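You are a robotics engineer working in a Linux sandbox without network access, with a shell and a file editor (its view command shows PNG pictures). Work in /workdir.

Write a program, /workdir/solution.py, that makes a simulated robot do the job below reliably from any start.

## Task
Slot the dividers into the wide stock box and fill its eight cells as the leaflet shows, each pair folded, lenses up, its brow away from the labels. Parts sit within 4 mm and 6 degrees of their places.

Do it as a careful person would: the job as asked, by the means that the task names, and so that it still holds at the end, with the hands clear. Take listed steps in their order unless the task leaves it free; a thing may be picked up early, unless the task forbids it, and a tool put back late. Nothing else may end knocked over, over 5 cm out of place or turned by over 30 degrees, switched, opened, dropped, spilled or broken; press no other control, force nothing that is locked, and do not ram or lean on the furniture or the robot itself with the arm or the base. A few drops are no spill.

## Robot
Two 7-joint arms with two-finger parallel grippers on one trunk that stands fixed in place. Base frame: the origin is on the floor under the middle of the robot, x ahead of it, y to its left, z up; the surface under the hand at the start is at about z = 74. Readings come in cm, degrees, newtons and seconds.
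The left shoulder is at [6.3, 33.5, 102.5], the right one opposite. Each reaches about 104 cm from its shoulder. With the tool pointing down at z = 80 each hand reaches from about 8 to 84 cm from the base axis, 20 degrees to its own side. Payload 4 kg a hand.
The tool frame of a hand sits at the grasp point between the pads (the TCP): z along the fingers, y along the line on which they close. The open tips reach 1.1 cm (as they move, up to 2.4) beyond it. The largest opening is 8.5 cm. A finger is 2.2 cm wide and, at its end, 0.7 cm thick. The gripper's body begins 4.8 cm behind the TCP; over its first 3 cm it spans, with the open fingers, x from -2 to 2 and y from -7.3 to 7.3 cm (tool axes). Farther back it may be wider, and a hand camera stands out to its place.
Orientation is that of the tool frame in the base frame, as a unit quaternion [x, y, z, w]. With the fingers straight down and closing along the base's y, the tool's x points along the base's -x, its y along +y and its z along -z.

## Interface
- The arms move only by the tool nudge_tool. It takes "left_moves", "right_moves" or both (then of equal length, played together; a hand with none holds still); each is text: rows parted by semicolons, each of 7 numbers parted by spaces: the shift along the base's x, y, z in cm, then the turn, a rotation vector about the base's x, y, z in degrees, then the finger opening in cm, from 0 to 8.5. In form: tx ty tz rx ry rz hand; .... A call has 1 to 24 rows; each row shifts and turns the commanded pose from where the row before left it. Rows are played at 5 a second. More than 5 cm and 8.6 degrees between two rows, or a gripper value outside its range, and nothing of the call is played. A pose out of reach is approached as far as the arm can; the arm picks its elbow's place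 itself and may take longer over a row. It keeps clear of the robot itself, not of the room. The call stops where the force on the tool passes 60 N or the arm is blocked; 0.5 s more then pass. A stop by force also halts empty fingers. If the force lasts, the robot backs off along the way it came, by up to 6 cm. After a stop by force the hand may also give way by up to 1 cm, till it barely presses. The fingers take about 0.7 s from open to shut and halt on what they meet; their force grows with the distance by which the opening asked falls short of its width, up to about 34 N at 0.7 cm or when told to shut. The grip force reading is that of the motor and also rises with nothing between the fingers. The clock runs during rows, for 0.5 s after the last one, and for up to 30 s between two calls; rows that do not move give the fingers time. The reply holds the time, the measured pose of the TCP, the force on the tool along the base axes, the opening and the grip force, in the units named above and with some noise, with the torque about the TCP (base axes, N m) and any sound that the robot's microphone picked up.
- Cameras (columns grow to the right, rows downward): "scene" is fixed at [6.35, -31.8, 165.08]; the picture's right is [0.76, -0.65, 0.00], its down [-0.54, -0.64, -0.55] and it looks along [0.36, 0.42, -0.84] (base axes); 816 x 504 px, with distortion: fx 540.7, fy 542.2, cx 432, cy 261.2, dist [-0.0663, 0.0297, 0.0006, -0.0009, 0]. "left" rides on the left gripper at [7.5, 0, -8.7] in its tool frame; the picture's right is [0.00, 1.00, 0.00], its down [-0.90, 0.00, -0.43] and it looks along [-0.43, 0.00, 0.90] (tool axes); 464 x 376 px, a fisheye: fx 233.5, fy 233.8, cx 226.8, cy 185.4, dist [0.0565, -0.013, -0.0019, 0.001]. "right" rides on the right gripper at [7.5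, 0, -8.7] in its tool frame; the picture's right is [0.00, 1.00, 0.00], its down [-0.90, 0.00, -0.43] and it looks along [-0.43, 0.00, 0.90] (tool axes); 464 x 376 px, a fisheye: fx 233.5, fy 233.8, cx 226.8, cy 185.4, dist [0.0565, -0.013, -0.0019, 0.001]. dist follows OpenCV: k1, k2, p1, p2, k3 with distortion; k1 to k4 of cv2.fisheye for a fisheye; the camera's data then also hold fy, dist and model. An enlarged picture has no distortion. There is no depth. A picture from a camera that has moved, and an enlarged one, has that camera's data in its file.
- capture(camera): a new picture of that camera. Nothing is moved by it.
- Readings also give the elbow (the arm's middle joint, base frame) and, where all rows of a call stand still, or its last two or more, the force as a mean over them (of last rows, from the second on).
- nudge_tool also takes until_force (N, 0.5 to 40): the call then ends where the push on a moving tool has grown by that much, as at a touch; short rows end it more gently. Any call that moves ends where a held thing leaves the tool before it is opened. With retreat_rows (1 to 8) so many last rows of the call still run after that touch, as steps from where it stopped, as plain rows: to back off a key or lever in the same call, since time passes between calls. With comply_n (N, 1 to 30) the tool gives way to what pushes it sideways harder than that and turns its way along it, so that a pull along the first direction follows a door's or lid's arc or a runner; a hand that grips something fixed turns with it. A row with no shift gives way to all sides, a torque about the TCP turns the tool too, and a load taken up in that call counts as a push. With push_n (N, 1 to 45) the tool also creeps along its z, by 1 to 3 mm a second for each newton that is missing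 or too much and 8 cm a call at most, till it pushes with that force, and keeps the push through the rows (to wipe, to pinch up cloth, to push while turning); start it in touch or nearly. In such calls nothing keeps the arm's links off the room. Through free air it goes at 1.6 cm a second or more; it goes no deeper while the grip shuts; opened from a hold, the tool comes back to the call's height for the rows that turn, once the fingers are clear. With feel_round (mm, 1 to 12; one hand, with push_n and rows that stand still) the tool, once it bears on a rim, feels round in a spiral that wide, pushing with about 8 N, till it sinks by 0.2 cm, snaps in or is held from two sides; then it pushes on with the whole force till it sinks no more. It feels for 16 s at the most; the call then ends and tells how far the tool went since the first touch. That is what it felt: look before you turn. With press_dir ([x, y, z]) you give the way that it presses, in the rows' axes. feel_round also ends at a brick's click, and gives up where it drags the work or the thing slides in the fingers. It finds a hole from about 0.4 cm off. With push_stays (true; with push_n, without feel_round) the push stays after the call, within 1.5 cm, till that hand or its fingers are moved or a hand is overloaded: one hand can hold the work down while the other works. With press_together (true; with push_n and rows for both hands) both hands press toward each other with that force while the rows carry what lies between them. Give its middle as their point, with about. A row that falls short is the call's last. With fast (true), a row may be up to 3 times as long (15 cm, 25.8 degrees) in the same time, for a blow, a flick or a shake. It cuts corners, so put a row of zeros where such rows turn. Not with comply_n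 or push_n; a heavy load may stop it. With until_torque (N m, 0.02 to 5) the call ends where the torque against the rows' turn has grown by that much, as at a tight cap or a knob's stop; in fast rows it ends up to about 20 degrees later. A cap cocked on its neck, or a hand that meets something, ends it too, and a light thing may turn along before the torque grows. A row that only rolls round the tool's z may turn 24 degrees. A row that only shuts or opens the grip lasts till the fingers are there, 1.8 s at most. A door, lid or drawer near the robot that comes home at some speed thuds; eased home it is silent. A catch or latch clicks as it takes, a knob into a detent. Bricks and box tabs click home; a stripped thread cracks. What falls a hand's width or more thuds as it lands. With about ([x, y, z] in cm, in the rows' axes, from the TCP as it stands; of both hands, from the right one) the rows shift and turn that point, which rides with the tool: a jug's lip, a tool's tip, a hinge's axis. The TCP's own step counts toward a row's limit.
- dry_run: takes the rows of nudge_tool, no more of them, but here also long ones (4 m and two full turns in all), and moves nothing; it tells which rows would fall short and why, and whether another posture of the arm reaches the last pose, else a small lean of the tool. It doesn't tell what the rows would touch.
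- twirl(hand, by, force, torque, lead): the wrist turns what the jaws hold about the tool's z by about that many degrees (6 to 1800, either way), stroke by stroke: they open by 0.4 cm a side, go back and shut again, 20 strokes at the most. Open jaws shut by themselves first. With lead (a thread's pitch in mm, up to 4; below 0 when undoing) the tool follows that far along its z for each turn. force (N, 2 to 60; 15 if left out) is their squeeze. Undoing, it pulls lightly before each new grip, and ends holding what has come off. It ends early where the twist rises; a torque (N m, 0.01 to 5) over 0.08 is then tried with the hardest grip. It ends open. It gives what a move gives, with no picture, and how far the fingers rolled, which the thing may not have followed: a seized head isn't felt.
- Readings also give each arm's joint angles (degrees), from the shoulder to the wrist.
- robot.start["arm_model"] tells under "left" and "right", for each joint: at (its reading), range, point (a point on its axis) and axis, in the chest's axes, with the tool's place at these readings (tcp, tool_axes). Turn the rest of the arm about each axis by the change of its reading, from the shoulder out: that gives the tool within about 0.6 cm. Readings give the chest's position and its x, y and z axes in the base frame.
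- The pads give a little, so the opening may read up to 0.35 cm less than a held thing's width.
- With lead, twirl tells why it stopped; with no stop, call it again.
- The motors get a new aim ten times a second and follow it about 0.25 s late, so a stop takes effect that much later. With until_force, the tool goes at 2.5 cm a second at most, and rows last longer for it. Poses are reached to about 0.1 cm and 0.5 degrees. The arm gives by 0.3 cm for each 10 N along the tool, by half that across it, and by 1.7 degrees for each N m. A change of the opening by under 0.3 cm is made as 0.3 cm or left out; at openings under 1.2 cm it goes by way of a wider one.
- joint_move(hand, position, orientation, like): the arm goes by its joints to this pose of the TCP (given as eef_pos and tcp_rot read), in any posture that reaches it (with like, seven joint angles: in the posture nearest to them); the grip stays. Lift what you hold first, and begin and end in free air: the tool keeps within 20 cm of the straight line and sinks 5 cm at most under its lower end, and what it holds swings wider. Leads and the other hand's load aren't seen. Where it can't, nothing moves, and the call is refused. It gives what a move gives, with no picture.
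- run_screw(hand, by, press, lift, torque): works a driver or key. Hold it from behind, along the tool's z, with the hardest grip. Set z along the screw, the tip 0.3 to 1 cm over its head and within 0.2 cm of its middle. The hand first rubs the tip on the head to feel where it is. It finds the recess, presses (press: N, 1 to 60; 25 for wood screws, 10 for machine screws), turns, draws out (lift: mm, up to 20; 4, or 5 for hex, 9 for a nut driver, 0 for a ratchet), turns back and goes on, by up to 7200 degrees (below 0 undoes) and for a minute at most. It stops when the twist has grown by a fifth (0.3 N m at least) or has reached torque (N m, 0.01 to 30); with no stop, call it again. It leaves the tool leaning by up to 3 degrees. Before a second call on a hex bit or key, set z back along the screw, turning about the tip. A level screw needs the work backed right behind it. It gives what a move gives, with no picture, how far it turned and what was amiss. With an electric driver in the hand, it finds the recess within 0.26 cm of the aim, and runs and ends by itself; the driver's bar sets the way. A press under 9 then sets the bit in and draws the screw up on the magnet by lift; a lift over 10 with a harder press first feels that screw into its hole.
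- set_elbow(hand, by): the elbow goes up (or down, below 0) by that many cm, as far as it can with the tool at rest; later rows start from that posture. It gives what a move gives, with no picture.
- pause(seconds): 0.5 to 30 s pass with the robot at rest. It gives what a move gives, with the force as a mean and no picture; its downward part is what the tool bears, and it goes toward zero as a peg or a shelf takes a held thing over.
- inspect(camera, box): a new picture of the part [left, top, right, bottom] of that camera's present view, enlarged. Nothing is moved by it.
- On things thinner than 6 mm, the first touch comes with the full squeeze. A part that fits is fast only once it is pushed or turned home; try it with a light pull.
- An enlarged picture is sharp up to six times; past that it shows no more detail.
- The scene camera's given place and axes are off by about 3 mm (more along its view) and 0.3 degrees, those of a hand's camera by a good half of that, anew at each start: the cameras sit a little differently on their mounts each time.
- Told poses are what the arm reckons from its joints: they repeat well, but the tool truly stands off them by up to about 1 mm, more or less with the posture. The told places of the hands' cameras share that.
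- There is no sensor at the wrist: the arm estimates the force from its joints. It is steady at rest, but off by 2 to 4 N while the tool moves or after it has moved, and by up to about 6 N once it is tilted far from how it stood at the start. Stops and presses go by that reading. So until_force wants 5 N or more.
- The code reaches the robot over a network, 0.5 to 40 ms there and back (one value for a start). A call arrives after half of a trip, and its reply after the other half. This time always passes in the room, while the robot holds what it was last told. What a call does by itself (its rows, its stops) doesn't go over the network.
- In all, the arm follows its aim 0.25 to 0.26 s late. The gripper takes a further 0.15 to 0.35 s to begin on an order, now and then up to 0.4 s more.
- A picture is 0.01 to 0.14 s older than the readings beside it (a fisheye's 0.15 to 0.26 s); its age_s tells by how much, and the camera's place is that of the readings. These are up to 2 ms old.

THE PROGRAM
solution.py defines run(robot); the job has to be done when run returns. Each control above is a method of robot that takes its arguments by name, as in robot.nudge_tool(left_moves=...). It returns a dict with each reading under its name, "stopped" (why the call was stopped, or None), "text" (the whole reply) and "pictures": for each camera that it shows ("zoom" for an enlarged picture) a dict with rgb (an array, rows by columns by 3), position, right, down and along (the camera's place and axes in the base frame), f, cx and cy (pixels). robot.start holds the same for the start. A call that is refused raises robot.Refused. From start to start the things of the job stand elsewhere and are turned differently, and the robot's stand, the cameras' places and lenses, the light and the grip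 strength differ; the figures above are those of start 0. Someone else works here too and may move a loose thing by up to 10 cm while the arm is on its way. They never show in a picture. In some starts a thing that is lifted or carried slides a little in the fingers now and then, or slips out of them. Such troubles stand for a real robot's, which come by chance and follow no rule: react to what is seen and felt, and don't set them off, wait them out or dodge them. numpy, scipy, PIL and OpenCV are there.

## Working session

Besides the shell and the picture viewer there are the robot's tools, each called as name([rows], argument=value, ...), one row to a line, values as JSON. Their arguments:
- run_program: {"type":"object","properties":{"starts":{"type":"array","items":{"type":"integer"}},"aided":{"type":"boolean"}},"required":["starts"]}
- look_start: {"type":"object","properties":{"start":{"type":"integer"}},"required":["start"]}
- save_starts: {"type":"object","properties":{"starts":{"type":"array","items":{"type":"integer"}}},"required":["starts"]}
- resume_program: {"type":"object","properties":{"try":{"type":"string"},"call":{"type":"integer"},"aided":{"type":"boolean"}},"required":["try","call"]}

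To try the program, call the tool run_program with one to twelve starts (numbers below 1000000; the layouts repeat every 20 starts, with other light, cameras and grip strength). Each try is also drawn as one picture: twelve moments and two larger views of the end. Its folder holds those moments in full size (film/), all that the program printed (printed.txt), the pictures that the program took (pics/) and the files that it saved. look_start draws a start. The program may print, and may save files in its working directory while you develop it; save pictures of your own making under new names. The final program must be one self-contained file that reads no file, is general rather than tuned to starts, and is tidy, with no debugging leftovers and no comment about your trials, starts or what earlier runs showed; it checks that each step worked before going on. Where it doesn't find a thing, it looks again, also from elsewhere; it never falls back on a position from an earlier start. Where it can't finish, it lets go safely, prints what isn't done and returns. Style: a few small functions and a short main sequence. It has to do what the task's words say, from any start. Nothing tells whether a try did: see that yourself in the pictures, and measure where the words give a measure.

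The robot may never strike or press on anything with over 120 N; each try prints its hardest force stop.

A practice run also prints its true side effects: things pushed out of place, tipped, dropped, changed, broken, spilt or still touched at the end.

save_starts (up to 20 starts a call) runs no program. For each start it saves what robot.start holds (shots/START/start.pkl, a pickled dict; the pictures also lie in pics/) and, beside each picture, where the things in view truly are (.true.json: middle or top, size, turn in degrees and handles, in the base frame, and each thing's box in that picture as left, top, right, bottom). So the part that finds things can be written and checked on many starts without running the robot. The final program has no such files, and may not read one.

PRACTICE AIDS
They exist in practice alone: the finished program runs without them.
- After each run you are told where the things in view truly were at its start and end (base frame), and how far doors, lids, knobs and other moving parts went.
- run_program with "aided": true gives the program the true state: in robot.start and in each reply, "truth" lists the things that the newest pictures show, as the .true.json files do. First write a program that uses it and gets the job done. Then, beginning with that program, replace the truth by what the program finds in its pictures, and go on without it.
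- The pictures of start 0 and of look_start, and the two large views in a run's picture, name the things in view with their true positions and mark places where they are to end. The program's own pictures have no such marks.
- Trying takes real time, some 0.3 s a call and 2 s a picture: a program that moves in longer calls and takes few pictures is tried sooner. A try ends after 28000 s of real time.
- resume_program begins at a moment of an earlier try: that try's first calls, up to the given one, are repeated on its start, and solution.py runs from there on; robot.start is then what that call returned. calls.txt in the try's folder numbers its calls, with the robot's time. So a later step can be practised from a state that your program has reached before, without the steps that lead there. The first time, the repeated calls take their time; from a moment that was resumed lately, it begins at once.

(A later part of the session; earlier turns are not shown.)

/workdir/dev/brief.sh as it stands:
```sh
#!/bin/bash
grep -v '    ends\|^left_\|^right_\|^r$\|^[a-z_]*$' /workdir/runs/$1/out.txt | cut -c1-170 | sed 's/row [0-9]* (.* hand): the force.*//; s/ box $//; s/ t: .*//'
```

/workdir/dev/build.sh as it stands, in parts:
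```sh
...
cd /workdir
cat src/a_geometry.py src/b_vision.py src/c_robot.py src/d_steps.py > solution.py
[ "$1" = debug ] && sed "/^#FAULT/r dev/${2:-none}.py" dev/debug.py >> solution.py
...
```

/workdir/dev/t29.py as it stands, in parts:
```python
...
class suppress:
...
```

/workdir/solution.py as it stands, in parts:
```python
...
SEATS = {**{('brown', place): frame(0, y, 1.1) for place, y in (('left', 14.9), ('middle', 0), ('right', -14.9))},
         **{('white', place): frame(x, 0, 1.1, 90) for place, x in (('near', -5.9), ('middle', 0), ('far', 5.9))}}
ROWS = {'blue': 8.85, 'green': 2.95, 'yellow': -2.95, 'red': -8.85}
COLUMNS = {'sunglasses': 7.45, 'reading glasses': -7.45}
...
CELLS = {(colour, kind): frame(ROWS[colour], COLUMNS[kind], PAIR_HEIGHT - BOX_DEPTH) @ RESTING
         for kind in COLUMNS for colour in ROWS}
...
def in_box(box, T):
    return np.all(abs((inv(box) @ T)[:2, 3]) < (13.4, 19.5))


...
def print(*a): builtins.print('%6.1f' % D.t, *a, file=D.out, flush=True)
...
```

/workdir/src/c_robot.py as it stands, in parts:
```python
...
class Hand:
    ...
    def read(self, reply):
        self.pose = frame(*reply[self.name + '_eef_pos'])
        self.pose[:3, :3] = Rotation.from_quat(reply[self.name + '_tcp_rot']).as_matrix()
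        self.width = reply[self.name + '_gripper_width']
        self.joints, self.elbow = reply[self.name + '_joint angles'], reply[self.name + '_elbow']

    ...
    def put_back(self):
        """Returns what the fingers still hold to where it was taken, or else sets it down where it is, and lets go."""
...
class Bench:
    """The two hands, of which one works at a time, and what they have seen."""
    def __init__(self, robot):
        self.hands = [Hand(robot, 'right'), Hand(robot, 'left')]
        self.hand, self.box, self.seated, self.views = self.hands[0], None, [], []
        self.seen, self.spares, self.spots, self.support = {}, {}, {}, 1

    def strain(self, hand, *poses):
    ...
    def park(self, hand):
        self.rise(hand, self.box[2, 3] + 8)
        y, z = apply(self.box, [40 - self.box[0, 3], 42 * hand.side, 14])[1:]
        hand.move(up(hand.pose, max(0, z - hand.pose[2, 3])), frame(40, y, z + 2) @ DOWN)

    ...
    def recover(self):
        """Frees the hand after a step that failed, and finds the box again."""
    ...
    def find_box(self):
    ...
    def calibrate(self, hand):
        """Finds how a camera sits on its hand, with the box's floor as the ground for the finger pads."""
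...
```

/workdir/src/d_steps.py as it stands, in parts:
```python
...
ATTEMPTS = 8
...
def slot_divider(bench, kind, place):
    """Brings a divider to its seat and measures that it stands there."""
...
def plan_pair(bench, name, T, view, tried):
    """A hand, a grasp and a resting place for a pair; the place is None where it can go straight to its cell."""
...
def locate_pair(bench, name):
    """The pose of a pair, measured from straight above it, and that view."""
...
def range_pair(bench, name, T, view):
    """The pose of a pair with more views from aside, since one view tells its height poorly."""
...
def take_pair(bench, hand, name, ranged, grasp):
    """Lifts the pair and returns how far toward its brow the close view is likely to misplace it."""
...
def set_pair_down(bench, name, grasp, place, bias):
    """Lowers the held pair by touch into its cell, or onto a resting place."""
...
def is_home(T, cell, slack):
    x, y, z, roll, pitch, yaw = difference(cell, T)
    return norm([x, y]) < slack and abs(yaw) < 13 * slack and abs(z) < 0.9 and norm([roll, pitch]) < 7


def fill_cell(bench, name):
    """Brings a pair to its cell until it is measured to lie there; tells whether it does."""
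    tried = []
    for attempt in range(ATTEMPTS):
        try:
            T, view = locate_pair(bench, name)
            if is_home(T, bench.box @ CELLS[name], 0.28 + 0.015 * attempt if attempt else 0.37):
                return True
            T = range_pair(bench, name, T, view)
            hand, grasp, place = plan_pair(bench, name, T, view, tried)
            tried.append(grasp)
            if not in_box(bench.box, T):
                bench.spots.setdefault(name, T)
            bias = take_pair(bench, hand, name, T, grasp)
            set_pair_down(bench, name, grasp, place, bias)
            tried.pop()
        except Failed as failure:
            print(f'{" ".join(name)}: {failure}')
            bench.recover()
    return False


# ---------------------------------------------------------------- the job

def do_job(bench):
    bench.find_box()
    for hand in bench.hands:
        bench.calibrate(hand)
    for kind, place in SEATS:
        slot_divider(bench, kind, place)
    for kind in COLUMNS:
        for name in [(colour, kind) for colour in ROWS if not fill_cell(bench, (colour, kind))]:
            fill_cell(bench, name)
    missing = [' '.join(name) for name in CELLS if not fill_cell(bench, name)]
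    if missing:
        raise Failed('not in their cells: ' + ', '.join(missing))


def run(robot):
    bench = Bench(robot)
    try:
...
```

run_program(starts=[192,193,199,178,195,191], aided=true)

```text
start 192: the program ran to its end; ended at 558 s after 408 calls; force stops 0; side effects: none; picture: runs/040_start192/film.png
truly, at the start (base frame, cm): brown divider middle [43.0, -34.7, 77.0], turned 0.0 degrees; white divider middle [55.1, 3.7, 77.0], turned -90.0 degrees; brown divider middle [43.0, -38.2, 77.0], turned 0.0 degrees; white divider middle [58.2, 3.7, 77.0], turned -90.0 degrees; brown divider middle [43.0, -41.7, 77.0], turned 0.0 degrees; white divider middle [61.3, 3.7, 77.0], turned -90.0 degrees; red sunglasses middle [57.3, -23.1, 76.2], turned -94.0 degrees; yellow sunglasses middle [32.4, 30.5, 76.2], turned -94.0 degrees; green sunglasses middle [40.7, -23.1, 76.2], turned -96.0 degrees; blue sunglasses middle [49.0, 30.5, 76.2], turned -96.0 degrees; red reading glasses middle [57.4, 30.5, 76.2], turned -85.0 degrees; yellow reading glasses middle [49.1, -23.1, 76.2], turned -88.0 degrees; green reading glasses middle [40.8, 30.5, 76.2], turned -88.0 degrees; blue reading glasses middle [32.5, -23.1, 76.2], turned -85.0 degrees; right temple arm middle [49.6, -22.5, 75.7], turned to 87.6 degrees (shut 88.0, open 0.0); left temple arm middle [49.6, -23.5, 75.1], turned to 85.0 degrees (shut 85.0, open 0.0)
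truly, at the end (base frame, cm): brown divider middle [39.8, 18.6, 77.4], turned 0.0 degrees; white divider middle [55.1, 3.7, 77.0], turned -90.0 degrees; brown divider middle [39.8, 3.7, 77.4], turned 0.0 degrees; white divider middle [58.2, 3.7, 77.0], turned -90.0 degrees; brown divider middle [39.7, -11.3, 77.4], turned 180.0 degrees; white divider middle [61.3, 3.7, 77.0], turned -90.0 degrees; red sunglasses middle [57.3, -23.1, 76.2], turned -94.0 degrees; yellow sunglasses middle [32.4, 30.5, 76.2], turned -94.0 degrees; green sunglasses middle [40.7, -23.1, 76.2], turned -96.0 degrees; blue sunglasses middle [49.0, 30.5, 76.2], turned -96.0 degrees; red reading glasses middle [57.4, 30.5, 76.2], turned -85.0 degrees; yellow reading glasses middle [49.1, -23.1, 76.2], turned -88.0 degrees; green reading glasses middle [40.8, 30.5, 76.2], turned -88.0 degrees; blue reading glasses middle [32.5, -23.1, 76.2], turned -85.0 degrees; right temple arm middle [32.9, -22.5, 75.7], turned to 87.6 degrees (shut 88.0, open 0.0); left temple arm middle [33.0, -23.5, 75.1], turned to 85.0 degrees (shut 85.0, open 0.0)
truly, parts that move: right temple arm turns from 88 (shut) to 0 (open) degrees: 87.6 at the start, 87.6 to 87.6 on the way, 87.6 at the end; left temple arm turns from 85 (shut) to 0 (open) degrees: 85 at the start, 85 to 85 on the way, 85 at the end; right temple arm turns from 88 (shut) to 0 (open) degrees: 87.6 at the start, 87.6 to 87.6 on the way, 87.6 at the end; right temple arm turns from 88 (shut) to 0 (open) degrees: 87.6 at the start, 87.6 to 87.6 on the way, 87.6 at the end; left temple arm turns from 85 (shut) to 0 (open) degrees: 85 at the start, 85 to 85 on the way, 85 at the end; left temple arm turns from 85 (shut) to 0 (open) degrees: 85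 at the start, 85 to 85 on the way, 85 at the end; left temple arm turns from 85 (shut) to 0 (open) degrees: 85 at the start, 85 to 85 on the way, 85 at the end; right temple arm turns from 88 (shut) to 0 (open) degrees: 87.6 at the start, 87.6 to 87.6 on the way, 87.6 at the end

start 193: the program ran to its end; ended at 510 s after 394 calls; force stops 0; side effects: none; picture: runs/040_start193/film.png
truly, at the start (base frame, cm): brown divider middle [48.0, -39.7, 77.0], turned 0.0 degrees; white divider middle [60.1, -1.3, 77.0], turned -90.0 degrees; brown divider middle [48.0, -43.2, 77.0], turned 0.0 degrees; white divider middle [63.2, -1.3, 77.0], turned -90.0 degrees; brown divider middle [48.0, -46.7, 77.0], turned 0.0 degrees; white divider middle [66.3, -1.3, 77.0], turned -90.0 degrees; red sunglasses middle [62.3, -28.1, 76.2], turned -94.0 degrees; yellow sunglasses middle [37.4, 25.5, 76.2], turned -94.0 degrees; green sunglasses middle [45.7, -28.1, 76.2], turned -96.0 degrees; blue sunglasses middle [54.0, 25.5, 76.2], turned -96.0 degrees; red reading glasses middle [62.4, 25.5, 76.2], turned -85.0 degrees; yellow reading glasses middle [54.1, -28.1, 76.2], turned -88.0 degrees; green reading glasses middle [45.8, 25.5, 76.2], turned -88.0 degrees; blue reading glasses middle [37.5, -28.1, 76.2], turned -85.0 degrees; left temple arm middle [46.5, -28.6, 75.1], turned to 85.0 degrees (shut 85.0, open 0.0); right temple arm middle [54.6, -27.5, 75.7], turned to 87.6 degrees (shut 88.0, open 0.0)
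truly, at the end (base frame, cm): brown divider middle [44.8, -16.4, 77.4], turned -180.0 degrees; white divider middle [60.1, -1.3, 77.0], turned -90.0 degrees; brown divider middle [44.7, 13.5, 77.4], turned 0.0 degrees; white divider middle [63.2, -1.3, 77.0], turned -90.0 degrees; brown divider middle [44.8, -1.5, 77.4], turned 0.0 degrees; white divider middle [66.3, -1.3, 77.0], turned -90.0 degrees; red sunglasses middle [62.3, -28.1, 76.2], turned -94.0 degrees; yellow sunglasses middle [37.4, 25.5, 76.2], turned -94.0 degrees; green sunglasses middle [45.7, -28.1, 76.2], turned -96.0 degrees; blue sunglasses middle [54.0, 25.5, 76.2], turned -96.0 degrees; red reading glasses middle [62.3, 25.5, 76.2], turned -85.0 degrees; yellow reading glasses middle [54.1, -28.1, 76.2], turned -88.0 degrees; green reading glasses middle [45.7, 25.5, 76.2], turned -88.0 degrees; blue reading glasses middle [37.5, -28.1, 76.2], turned -85.0 degrees; right temple arm middle [37.9, -27.5, 75.7], turned to 87.6 degrees (shut 88.0, open 0.0); left temple arm middle [38.0, -28.5, 75.1], turned to 85.0 degrees (shut 85.0, open 0.0)
truly, parts that move: left temple arm turns from 85 (shut) to 0 (open) degrees: 85 at the start, 85 to 85 on the way, 85 at the end; right temple arm turns from 88 (shut) to 0 (open) degrees: 87.6 at the start, 87.6 to 87.6 on the way, 87.6 at the end; right temple arm turns from 88 (shut) to 0 (open) degrees: 87.6 at the start, 87.6 to 87.6 on the way, 87.6 at the end; right temple arm turns from 88 (shut) to 0 (open) degrees: 87.6 at the start, 87.6 to 87.6 on the way, 87.6 at the end; right temple arm turns from 88 (shut) to 0 (open) degrees: 87.6 at the start, 87.6 to 87.6 on the way, 87.6 at the end; right temple arm turns from 88 (shut) to 0 (open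) degrees: 87.6 at the start, 87.6 to 87.6 on the way, 87.6 at the end; left temple arm turns from 85 (shut) to 0 (open) degrees: 85 at the start, 85 to 85 on the way, 85 at the end; left temple arm turns from 85 (shut) to 0 (open) degrees: 85 at the start, 85 to 85 on the way, 85 at the end

start 199: the program ran to its end; ended at 702 s after 604 calls; force stops 0; side effects: none; picture: runs/040_start199/film.png
truly, at the start (base frame, cm): brown divider middle [53.0, -29.7, 77.0], turned 0.0 degrees; white divider middle [65.1, 8.7, 77.0], turned -90.0 degrees; brown divider middle [53.0, -33.2, 77.0], turned 0.0 degrees; white divider middle [68.2, 8.7, 77.0], turned -90.0 degrees; brown divider middle [53.0, -36.7, 77.0], turned 0.0 degrees; white divider middle [71.3, 8.7, 77.0], turned -90.0 degrees; red sunglasses middle [67.3, -18.1, 76.2], turned -94.0 degrees; yellow sunglasses middle [42.4, 35.5, 76.2], turned -94.0 degrees; green sunglasses middle [50.7, -18.1, 76.2], turned -96.0 degrees; blue sunglasses middle [59.0, 35.5, 76.2], turned -96.0 degrees; red reading glasses middle [67.4, 35.5, 76.2], turned -85.0 degrees; yellow reading glasses middle [59.1, -18.1, 76.2], turned -88.0 degrees; green reading glasses middle [50.8, 35.5, 76.2], turned -88.0 degrees; blue reading glasses middle [42.5, -18.1, 76.2], turned -85.0 degrees; right temple arm middle [51.3, 36.1, 75.7], turned to 87.6 degrees (shut 88.0, open 0.0); left temple arm middle [51.3, 35.1, 75.1], turned to 85.0 degrees (shut 85.0, open 0.0)
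truly, at the end (base frame, cm): brown divider middle [50.1, 23.8, 77.4], turned 0.0 degrees; white divider middle [65.1, 8.7, 77.0], turned -90.0 degrees; brown divider middle [52.9, -36.0, 77.0], turned 0.0 degrees; white divider middle [68.2, 8.7, 77.0], turned -90.0 degrees; brown divider middle [53.0, -36.7, 77.0], turned 0.0 degrees; white divider middle [71.3, 8.7, 77.0], turned -90.0 degrees; red sunglasses middle [67.3, -18.1, 76.2], turned -94.0 degrees; yellow sunglasses middle [42.4, 35.5, 76.2], turned -94.0 degrees; green sunglasses middle [50.7, -18.1, 76.2], turned -96.0 degrees; blue sunglasses middle [59.0, 35.5, 76.2], turned -96.0 degrees; red reading glasses middle [67.4, 35.5, 76.2], turned -85.0 degrees; yellow reading glasses middle [59.1, -18.1, 76.2], turned -88.0 degrees; green reading glasses middle [50.8, 35.5, 76.2], turned -88.0 degrees; blue reading glasses middle [42.5, -18.1, 76.2], turned -85.0 degrees; right temple arm middle [43.2, 36.0, 75.7], turned to 87.6 degrees (shut 88.0, open 0.0); left temple arm middle [43.0, -18.5, 75.1], turned to 85.0 degrees (shut 85.0, open 0.0)
truly, parts that move: right temple arm turns from 88 (shut) to 0 (open) degrees: 87.6 at the start, 87.6 to 87.6 on the way, 87.6 at the end; left temple arm turns from 85 (shut) to 0 (open) degrees: 85 at the start, 85 to 85 on the way, 85 at the end; right temple arm turns from 88 (shut) to 0 (open) degrees: 87.6 at the start, 87.6 to 87.6 on the way, 87.6 at the end; right temple arm turns from 88 (shut) to 0 (open) degrees: 87.6 at the start, 87.6 to 87.6 on the way, 87.6 at the end; right temple arm turns from 88 (shut) to 0 (open) degrees: 87.6 at the start, 87.6 to 87.6 on the way, 87.6 at the end; right temple arm turns from 88 (shut) to 0 (open) degrees: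 87.6 at the start, 87.6 to 87.6 on the way, 87.6 at the end; left temple arm turns from 85 (shut) to 0 (open) degrees: 85 at the start, 85 to 85 on the way, 85 at the end; left temple arm turns from 85 (shut) to 0 (open) degrees: 85 at the start, 85 to 85 on the way, 85 at the end

start 178: the program ran to its end; ended at 736 s after 545 calls; force stops 0; side effects: none; picture: runs/040_start178/film.png
truly, at the start (base frame, cm): brown divider middle [43.0, -29.7, 77.0], turned 0.0 degrees; white divider middle [55.1, 8.7, 77.0], turned -90.0 degrees; brown divider middle [43.0, -33.2, 77.0], turned 0.0 degrees; white divider middle [58.2, 8.7, 77.0], turned -90.0 degrees; brown divider middle [43.0, -36.7, 77.0], turned 0.0 degrees; white divider middle [61.3, 8.7, 77.0], turned -90.0 degrees; red sunglasses middle [57.3, -18.1, 76.2], turned -94.0 degrees; yellow sunglasses middle [32.4, 35.5, 76.2], turned -94.0 degrees; green sunglasses middle [40.7, -18.1, 76.2], turned -96.0 degrees; blue sunglasses middle [49.0, 35.5, 76.2], turned -96.0 degrees; red reading glasses middle [65.9, 36.5, 75.6], turned -130.0 degrees; yellow reading glasses middle [49.1, -18.1, 76.2], turned -88.0 degrees; green reading glasses middle [40.8, 35.5, 76.2], turned -88.0 degrees; blue reading glasses middle [32.5, -18.1, 76.2], turned -85.0 degrees; right temple arm middle [41.2, 36.1, 75.7], turned to 87.6 degrees (shut 88.0, open 0.0); left temple arm middle [41.3, 35.1, 75.1], turned to 85.0 degrees (shut 85.0, open 0.0)
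truly, at the end (base frame, cm): brown divider middle [39.8, -6.4, 77.4], turned -180.0 degrees; white divider middle [55.1, 8.7, 77.0], turned -90.0 degrees; brown divider middle [39.8, 23.4, 77.4], turned 0.0 degrees; white divider middle [58.2, 8.7, 77.0], turned -90.0 degrees; brown divider middle [39.8, 8.5, 77.4], turned 0.0 degrees; white divider middle [61.3, 8.7, 77.0], turned -90.0 degrees; red sunglasses middle [57.3, -18.1, 76.2], turned -94.0 degrees; yellow sunglasses middle [32.4, 35.5, 76.2], turned -94.0 degrees; green sunglasses middle [40.6, -17.7, 76.2], turned -95.0 degrees; blue sunglasses middle [49.0, 35.5, 76.2], turned -96.0 degrees; red reading glasses middle [65.9, 36.5, 75.6], turned -130.0 degrees; yellow reading glasses middle [49.0, -17.8, 76.2], turned -87.0 degrees; green reading glasses middle [40.7, 35.5, 76.2], turned -88.0 degrees; blue reading glasses middle [32.4, -18.0, 76.2], turned -85.0 degrees; right temple arm middle [32.9, -17.4, 75.7], turned to 87.6 degrees (shut 88.0, open 0.0); right temple arm middle [41.4, -17.3, 75.7], turned to 87.6 degrees (shut 88.0, open 0.0)
truly, parts that move: right temple arm turns from 88 (shut) to 0 (open) degrees: 87.6 at the start, 87.6 to 87.7 on the way, 87.6 at the end; left temple arm turns from 85 (shut) to 0 (open) degrees: 85 at the start, 85 to 85 on the way, 85 at the end; right temple arm turns from 88 (shut) to 0 (open) degrees: 87.6 at the start, 87.6 to 87.6 on the way, 87.6 at the end; right temple arm turns from 88 (shut) to 0 (open) degrees: 87.6 at the start, 87.6 to 87.6 on the way, 87.6 at the end; left temple arm turns from 85 (shut) to 0 (open) degrees: 85 at the start, 85 to 85 on the way, 85 at the end; left temple arm turns from 85 (shut) to 0 (open) degrees: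 85 at the start, 85 to 85 on the way, 85 at the end; right temple arm turns from 88 (shut) to 0 (open) degrees: 87.6 at the start, 87.6 to 87.6 on the way, 87.6 at the end; right temple arm turns from 88 (shut) to 0 (open) degrees: 87.6 at the start, 87.6 to 87.6 on the way, 87.6 at the end

start 195: the program ran to its end; ended at 713 s after 592 calls; force stops 0; side effects: none; picture: runs/040_start195/film.png
truly, at the start (base frame, cm): brown divider middle [59.9, -44.4, 77.0], turned 12.0 degrees; white divider middle [63.8, -4.3, 77.0], turned -78.0 degrees; brown divider middle [60.7, -47.8, 77.0], turned 12.0 degrees; white divider middle [66.8, -3.7, 77.0], turned -78.0 degrees; brown divider middle [61.4, -51.2, 77.0], turned 12.0 degrees; white divider middle [69.8, -3.0, 77.0], turned -78.0 degrees; red sunglasses middle [71.5, -30.1, 76.2], turned -82.0 degrees; yellow sunglasses middle [36.0, 17.2, 76.2], turned -82.0 degrees; green sunglasses middle [55.3, -33.5, 76.2], turned -84.0 degrees; blue sunglasses middle [52.2, 20.6, 76.2], turned -84.0 degrees; red reading glasses middle [72.7, 21.4, 75.3], turned -109.0 degrees; yellow reading glasses middle [63.4, -31.8, 76.2], turned -76.0 degrees; green reading glasses middle [44.2, 18.9, 76.2], turned -76.0 degrees; blue reading glasses middle [47.2, -35.2, 76.2], turned -73.0 degrees; right temple arm middle [47.5, -34.6, 75.7], turned to 87.6 degrees (shut 88.0, open 0.0); left temple arm middle [56.1, -33.9, 75.1], turned to 85.0 degrees (shut 85.0, open 0.0)
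truly, at the end (base frame, cm): brown divider middle [45.9, 7.0, 77.4], turned 12.0 degrees; white divider middle [63.8, -4.3, 77.0], turned -78.0 degrees; brown divider middle [49.1, -7.6, 77.4], turned 12.0 degrees; white divider middle [66.8, -3.7, 77.0], turned -78.0 degrees; brown divider middle [61.9, -54.7, 74.6], turned 12.0 degrees; white divider middle [69.8, -3.0, 77.0], turned -78.0 degrees; red sunglasses middle [71.5, -30.1, 76.2], turned -82.0 degrees; yellow sunglasses middle [36.0, 17.2, 76.2], turned -82.0 degrees; green sunglasses middle [55.3, -33.5, 76.2], turned -84.0 degrees; blue sunglasses middle [52.2, 20.6, 76.2], turned -84.0 degrees; red reading glasses middle [72.7, 21.4, 75.3], turned -109.0 degrees; yellow reading glasses middle [63.4, -31.8, 76.2], turned -76.0 degrees; green reading glasses middle [44.2, 18.9, 76.2], turned -76.0 degrees; blue reading glasses middle [47.2, -35.2, 76.2], turned -73.0 degrees; right temple arm middle [44.5, 19.6, 75.7], turned to 87.6 degrees (shut 88.0, open 0.0); right temple arm middle [36.7, 17.8, 75.7], turned to 87.6 degrees (shut 88.0, open 0.0)
truly, parts that move: right temple arm turns from 88 (shut) to 0 (open) degrees: 87.6 at the start, 87.6 to 87.6 on the way, 87.6 at the end; left temple arm turns from 85 (shut) to 0 (open) degrees: 85 at the start, 85 to 85 on the way, 85 at the end; right temple arm turns from 88 (shut) to 0 (open) degrees: 87.6 at the start, 87.6 to 87.6 on the way, 87.6 at the end; right temple arm turns from 88 (shut) to 0 (open) degrees: 87.6 at the start, 87.6 to 87.6 on the way, 87.6 at the end; right temple arm turns from 88 (shut) to 0 (open) degrees: 87.6 at the start, 87.6 to 87.6 on the way, 87.6 at the end; left temple arm turns from 85 (shut) to 0 (open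) degrees: 85 at the start, 85 to 85 on the way, 85 at the end; left temple arm turns from 85 (shut) to 0 (open) degrees: 85 at the start, 85 to 85 on the way, 85 at the end; right temple arm turns from 88 (shut) to 0 (open) degrees: 87.6 at the start, 87.6 to 87.6 on the way, 87.6 at the end

start 191: the program ran to its end; ended at 448 s after 333 calls; force stops 0; side effects: none; picture: runs/040_start191/film.png
truly, at the start (base frame, cm): brown divider middle [58.0, -24.7, 77.0], turned 0.0 degrees; white divider middle [70.1, 13.7, 77.0], turned -90.0 degrees; brown divider middle [58.0, -28.2, 77.0], turned 0.0 degrees; white divider middle [73.2, 13.7, 77.0], turned -90.0 degrees; brown divider middle [58.0, -31.7, 77.0], turned 0.0 degrees; white divider middle [76.3, 13.7, 77.0], turned -90.0 degrees; red sunglasses middle [72.3, -13.1, 76.2], turned -94.0 degrees; yellow sunglasses middle [47.4, 40.5, 76.2], turned -94.0 degrees; green sunglasses middle [55.7, -13.1, 76.2], turned -96.0 degrees; blue sunglasses middle [64.0, 40.5, 76.2], turned -96.0 degrees; red reading glasses middle [82.7, 38.0, 75.3], turned 11.0 degrees; yellow reading glasses middle [64.1, -13.1, 76.2], turned -88.0 degrees; green reading glasses middle [55.8, 40.5, 76.2], turned -88.0 degrees; blue reading glasses middle [47.5, -13.1, 76.2], turned -85.0 degrees; right temple arm middle [47.9, -12.5, 75.7], turned to 87.6 degrees (shut 88.0, open 0.0); left temple arm middle [48.0, -13.5, 75.1], turned to 85.0 degrees (shut 85.0, open 0.0)
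truly, at the end (base frame, cm): brown divider middle [55.2, 28.6, 77.4], turned 1.0 degrees; white divider middle [70.1, 13.7, 77.0], turned -90.0 degrees; brown divider middle [55.4, 13.7, 77.4], turned 1.0 degrees; white divider middle [73.2, 13.7, 77.0], turned -90.0 degrees; brown divider middle [55.5, -1.2, 77.4], turned -179.0 degrees; white divider middle [76.3, 13.7, 77.0], turned -90.0 degrees; red sunglasses middle [72.3, -13.1, 76.2], turned -94.0 degrees; yellow sunglasses middle [47.4, 40.5, 76.2], turned -94.0 degrees; green sunglasses middle [55.7, -13.1, 76.2], turned -96.0 degrees; blue sunglasses middle [64.0, 40.5, 76.2], turned -96.0 degrees; red reading glasses middle [82.7, 38.0, 75.3], turned 11.0 degrees; yellow reading glasses middle [64.1, -13.1, 76.2], turned -88.0 degrees; green reading glasses middle [55.7, 40.5, 76.2], turned -88.0 degrees; blue reading glasses middle [47.5, -13.1, 76.2], turned -85.0 degrees; right temple arm middle [47.9, -12.5, 75.7], turned to 87.6 degrees (shut 88.0, open 0.0); left temple arm middle [48.0, -13.5, 75.1], turned to 85.0 degrees (shut 85.0, open 0.0)
truly, parts that move: right temple arm turns from 88 (shut) to 0 (open) degrees: 87.6 at the start, 87.6 to 87.6 on the way, 87.6 at the end; left temple arm turns from 85 (shut) to 0 (open) degrees: 85 at the start, 85 to 85 on the way, 85 at the end; right temple arm turns from 88 (shut) to 0 (open) degrees: 87.6 at the start, 87.6 to 87.6 on the way, 87.6 at the end; right temple arm turns from 88 (shut) to 0 (open) degrees: 87.6 at the start, 87.6 to 87.6 on the way, 87.6 at the end; right temple arm turns from 88 (shut) to 0 (open) degrees: 87.6 at the start, 87.6 to 87.6 on the way, 87.6 at the end; right temple arm turns from 88 (shut) to 0 (open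) degrees: 87.6 at the start, 87.6 to 87.6 on the way, 87.6 at the end; left temple arm turns from 85 (shut) to 0 (open) degrees: 85 at the start, 85 to 85 on the way, 85 at the end; left temple arm turns from 85 (shut) to 0 (open) degrees: 85 at the start, 85 to 85 on the way, 85 at the end
```

```bash
cd /workdir; for s in 199 195; do echo "### $s"; dev/brief.sh 040_start$s | awk '/DROP/{p=1} p' | grep -v "set_elbow" | cut -c1-140 | head -24; done; echo "### 178";  dev/brief.sh 040_start178 | awk '/DROP/{p=1} p' | grep "DROP\|: \|fallen\|handover\|took" | cut -c1-130
```

```text
### 199
 124.9   DROP -0.8180283572622269 -1.2203823998516394 -1.1949536784320092
 124.9 middle brown divider: INJECTED drop
 193.4 survey 10
 220.0   plan right yaw 0 grasp [-0.21 0.00 0.39]
 228.6   divider at [2.75 -45.93 0.70] yaw 0.1 pitch -0.0 from rough [-1.02 -0.08 0.05] err [-0.05 0.10 0.07] true top 79.1 tilt 4
 233.7     stop call 185 right [52.87, -36.73, 79.61] F [-0.7, 2.1, -0.4] w 1.49 
 233.7     feel left 0.19 w 1.49
 242.0 middle brown divider: the fingers did not close on it
 243.7     SHORT right [52.43 -36.97 87.72] [52.52 -36.36 87.75] [-23 32 -25 102 18 45 -10] [46 -4 29 43 4]
 310.1 survey 10
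 331.2   plan right yaw 0 grasp [-0.21 0.00 0.39]
 397.0 survey 10
 424.7   plan right yaw 0 grasp [-0.21 0.00 0.39]
 489.8 survey 10
 514.6   plan right yaw 0 grasp [-0.21 0.00 0.39]
 577.8 survey 10
 604.0   plan right yaw 0 grasp [-0.21 0.00 0.39]
 674.6 survey 10
 699.9 The box is not finished: the middle brown divider is not in its place.
 701.9 real 1182 cpu 194 calls 604 pics 185 elbow 32
### 195
 152.9   DROP -0.8414255484881614 -1.9059040434562662 0.6931760649884708
 152.9 right brown divider: INJECTED drop
 214.0 survey 10
 228.9   fallen [2.75 -48.89 -3.47] y axis [0.20 -0.95 -0.25] [61.9, -54.7, 74.6] [62.01 -54.76 74.81]
 228.9 right brown divider: no hand can take it where it lies
 289.8 survey 10
 306.8   fallen [2.98 -48.81 -3.34] y axis [0.20 -0.95 -0.26] [61.9, -54.7, 74.6] [62.04 -54.73 74.85]
 306.8 right brown divider: no hand can take it where it lies
 367.9 survey 10
 386.0   fallen [2.72 -48.86 -3.40] y axis [0.20 -0.95 -0.25] [61.9, -54.7, 74.6] [61.98 -54.79 74.78]
 386.0 right brown divider: no hand can take it where it lies
 449.0 survey 10
 467.6   fallen [2.94 -48.96 -3.29] y axis [0.20 -0.95 -0.25] [61.9, -54.7, 74.6] [62.04 -54.79 74.85]
 467.6 right brown divider: no hand can take it where it lies
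 530.0 survey 10
 548.5   fallen [2.86 -48.78 -3.40] y axis [0.20 -0.95 -0.26] [61.9, -54.7, 74.6] [62.04 -54.75 74.87]
 548.5 right brown divider: no hand can take it where it lies
 609.7 survey 10
 627.5   fallen [2.84 -48.89 -3.36] y axis [0.20 -0.95 -0.25] [61.9, -54.7, 74.6] [62.05 -54.76 74.85]
 627.5 right brown divider: no hand can take it where it lies
 687.7 survey 10
 705.6   fallen [2.80 -48.86 -3.35] y axis [0.20 -0.95 -0.25] [61.9, -54.7, 74.6] [62.02 -54.77 74.85]
 705.6 right brown divider: no hand can take it where it lies
 709.9 The box is not finished: the right brown divider is not in its place.
### 178
  81.4   DROP 0.7011012540060941 -1.150371117801551 3.1156779774848857
  81.4 left brown divider: INJECTED drop
 181.4   fallen [2.63 -35.55 -2.48] y axis [0.00 0.94 0.33] [43.1, -26.5, 75.8] [43.10 -26.63 75.86]
 341.8   fallen [2.88 -35.25 -2.18] y axis [-0.00 0.94 0.34] [43.1, -26.5, 75.8] [43.11 -26.61 75.87]
 341.8   handover right shift 3.0 shown [40.11 1.63 78.34] [1.00 0.00 -0.00] RELAY
 352.4 right brown divider: the fingers did not close on it
 434.8   fallen [2.93 -35.50 -2.30] y axis [-0.02 0.96 0.29] [43.1, -26.7, 75.7] [43.12 -26.83 75.79]
 434.8   handover right shift 3.0 shown [40.11 1.66 78.40] [1.00 0.02 -0.00] RELAY
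 441.9     stop call 330 right [46.05, -27.05, 77.62] F [1.5, 1.0, -0.1] w 0.0 row 2 (right hand): the held thing left the tool; t
 443.8 right brown divider: the fingers did not close on it
 530.9   fallen [3.02 -35.48 -3.18] y axis [-0.00 1.00 0.02] [43.1, -26.8, 75.0] [43.14 -26.87 75.12]
 530.9   handover right shift 3.0 shown [40.02 1.59 78.62] [1.00 0.00 -0.00] RELAY
 538.5     took right 4.2 F [0.9, 1.1, 4.4]
 567.0 right brown divider: it does not stand where it was
 650.9   fallen [-0.14 -6.91 0.46] y axis [-0.00 1.00 -0.01] [39.9, 1.6, 78.5] [39.95 1.60 78.82]
 650.9   handover left shift -6.0 shown [48.06 8.54 97.36] [-1.00 -0.01 0.00] 
 664.5     took left 4.2 F [1.1, -2.7, 2.7]
 680.2     took right 0.33 F [3.6, -0.4, -0.5]
```

```bash
cd /workdir; python - <<'E'
def sub(p,pairs):
    s=open(p).read()
    for a,b in pairs:
        assert a in s,(p,a)
        s=s.replace(a,b)
    open(p,'w').write(s)
s=open('src/d_steps.py').read()
old=s[s.index("def fill_cell"):]
new='''def fill_cell(bench, name):
    """Brings a pair to its cell until it is measured to lie there."""
    bench.filled.discard(name)
    tried = []
    for attempt in range(ATTEMPTS):
        try:
            T, view = locate_pair(bench, name)
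            if is_home(T, bench.box @ CELLS[name], 0.28 + 0.015 * attempt if attempt else 0.37):
                bench.filled.add(name)
                return
            T = range_pair(bench, name, T, view)
            hand, grasp, place = plan_pair(bench, name, T, view, tried)
            tried.append(grasp)
            if not in_box(bench.box, T):
                bench.spots.setdefault(name, T)
            bias = take_pair(bench, hand, name, T, grasp)
            set_pair_down(bench, name, grasp, place, bias)
            tried.pop()
        except Failed as failure:
            print(f'{" ".join(name)}: {failure}')
            bench.recover()


# ---------------------------------------------------------------- the job

def do_job(bench):
    bench.find_box()
    for hand in bench.hands:
        bench.calibrate(hand)
    for kind, place in SEATS:
        slot_divider(bench, kind, place)
    for kind, _, colour in product(COLUMNS, range(2), ROWS):  # a second round for a pair that another one hindered
        if (colour, kind) not in bench.filled:
            fill_cell(bench, (colour, kind))
    for name in CELLS:  # all are measured once more, and set right if they have shifted
        fill_cell(bench, name)


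def report(bench):
    undone = [f'{place} {kind} divider' for kind, place in SEATS if (kind, place) not in bench.seated]
    undone += [' '.join(name) for name in CELLS if name not in bench.filled]
    print(f'Not in their places: {", ".join(undone)}.' if undone else 'Done: all dividers and pairs are in place.')


def run(robot):
    bench = Bench(robot)
    try:
        do_job(bench)
    except (Failed, robot.Refused) as failure:
        print(f'The work cannot go on: {failure}.')
    with suppress(Failed, robot.Refused):
        bench.hand.put_back()
        if bench.box is not None:
            bench.park(bench.hand)
    report(bench)
'''
open('src/d_steps.py','w').write(s.replace(old,new))
sub('src/c_robot.py',[("""        self.hand, self.box, self.seated, self.views = self.hands[0], None, [], []
        self.seen, self.spares, self.spots, self.support = {}, {}, {}, 1
""","""        self.hand = self.hands[0]
        self.box, self.support = None, 1  # the box's pose, and how well the latest view confirmed it
        self.seated, self.filled = [], set()  # the dividers and the pairs that were measured in their places
        self.views, self.spares = [], {}  # the latest survey, and by kind the dividers that it showed
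        self.seen, self.spots = {}, {}  # by pair: where it was seen last, and the spot from which it was taken
""")])
E
dev/build.sh; awk 'length>120{print FILENAME": "FNR": "length}' solution.py; python -m pycodestyle --max-line-length=120 solution.py 2>&1 | head; grep -n "#" solution.py | cut -c1-140; cp -r src dev/src_041
```

```text
1238 solution.py
python3.13: No module named pycodestyle
24:# ---------------------------------------------------------------- geometry
67:# ---------------------------------------------------------------- the kit
68:# The box's frame lies in the middle of its rim: x away from the labels, which face the robot, y to the left.
69:# A divider's frame lies in the middle of its top edge, x along it.
70:# A pair's frame has x toward the brow and z out of the lenses.
126:# ---------------------------------------------------------------- pictures
128:# Half the outline of the shut and of the open gripper, where its camera sees it on the tool's yz plane.
203:# ---------------------------------------------------------------- seeing the box and the dividers
418:# ---------------------------------------------------------------- seeing the glasses
513:# ---------------------------------------------------------------- moving
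517:# The wrist's distance and bearing from the shoulder, the upper arm's lean, the wrist's bend and the tool's twist.
675:        self.box, self.support = None, 1  # the box's pose, and how well the latest view confirmed it
676:        self.seated, self.filled = [], set()  # the dividers and the pairs that were measured in their places
677:        self.views, self.spares = [], {}  # the latest survey, and by kind the dividers that it showed
678:        self.seen, self.spots = {}, {}  # by pair: where it was seen last, and the spot from which it was taken
796:# ---------------------------------------------------------------- the dividers
800:# A divider's pose in its rack, the hand that fits it, which way round that faces along it, and its grasp.
872:    return grasp @ offset(difference(tool, hand.source) * [1, 0, 1, 0, 1, 0])  # the pads centre and square it
879:    short = 0.4 if place in ('left', 'right') else -0.2  # next to a wall the fingers need the room over the rim
996:# ---------------------------------------------------------------- the glasses
999:# Pad, rib, links and body with camera, in the tool's axes: x from, x to, |y| from, |y| to, and z of the front face.
1207:# ---------------------------------------------------------------- the job
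1215:    for kind, _, colour in product(COLUMNS, range(2), ROWS):  # a second round for a pair that another one hindered
1218:    for name in CELLS:  # all are measured once more, and set right if they have shifted
```

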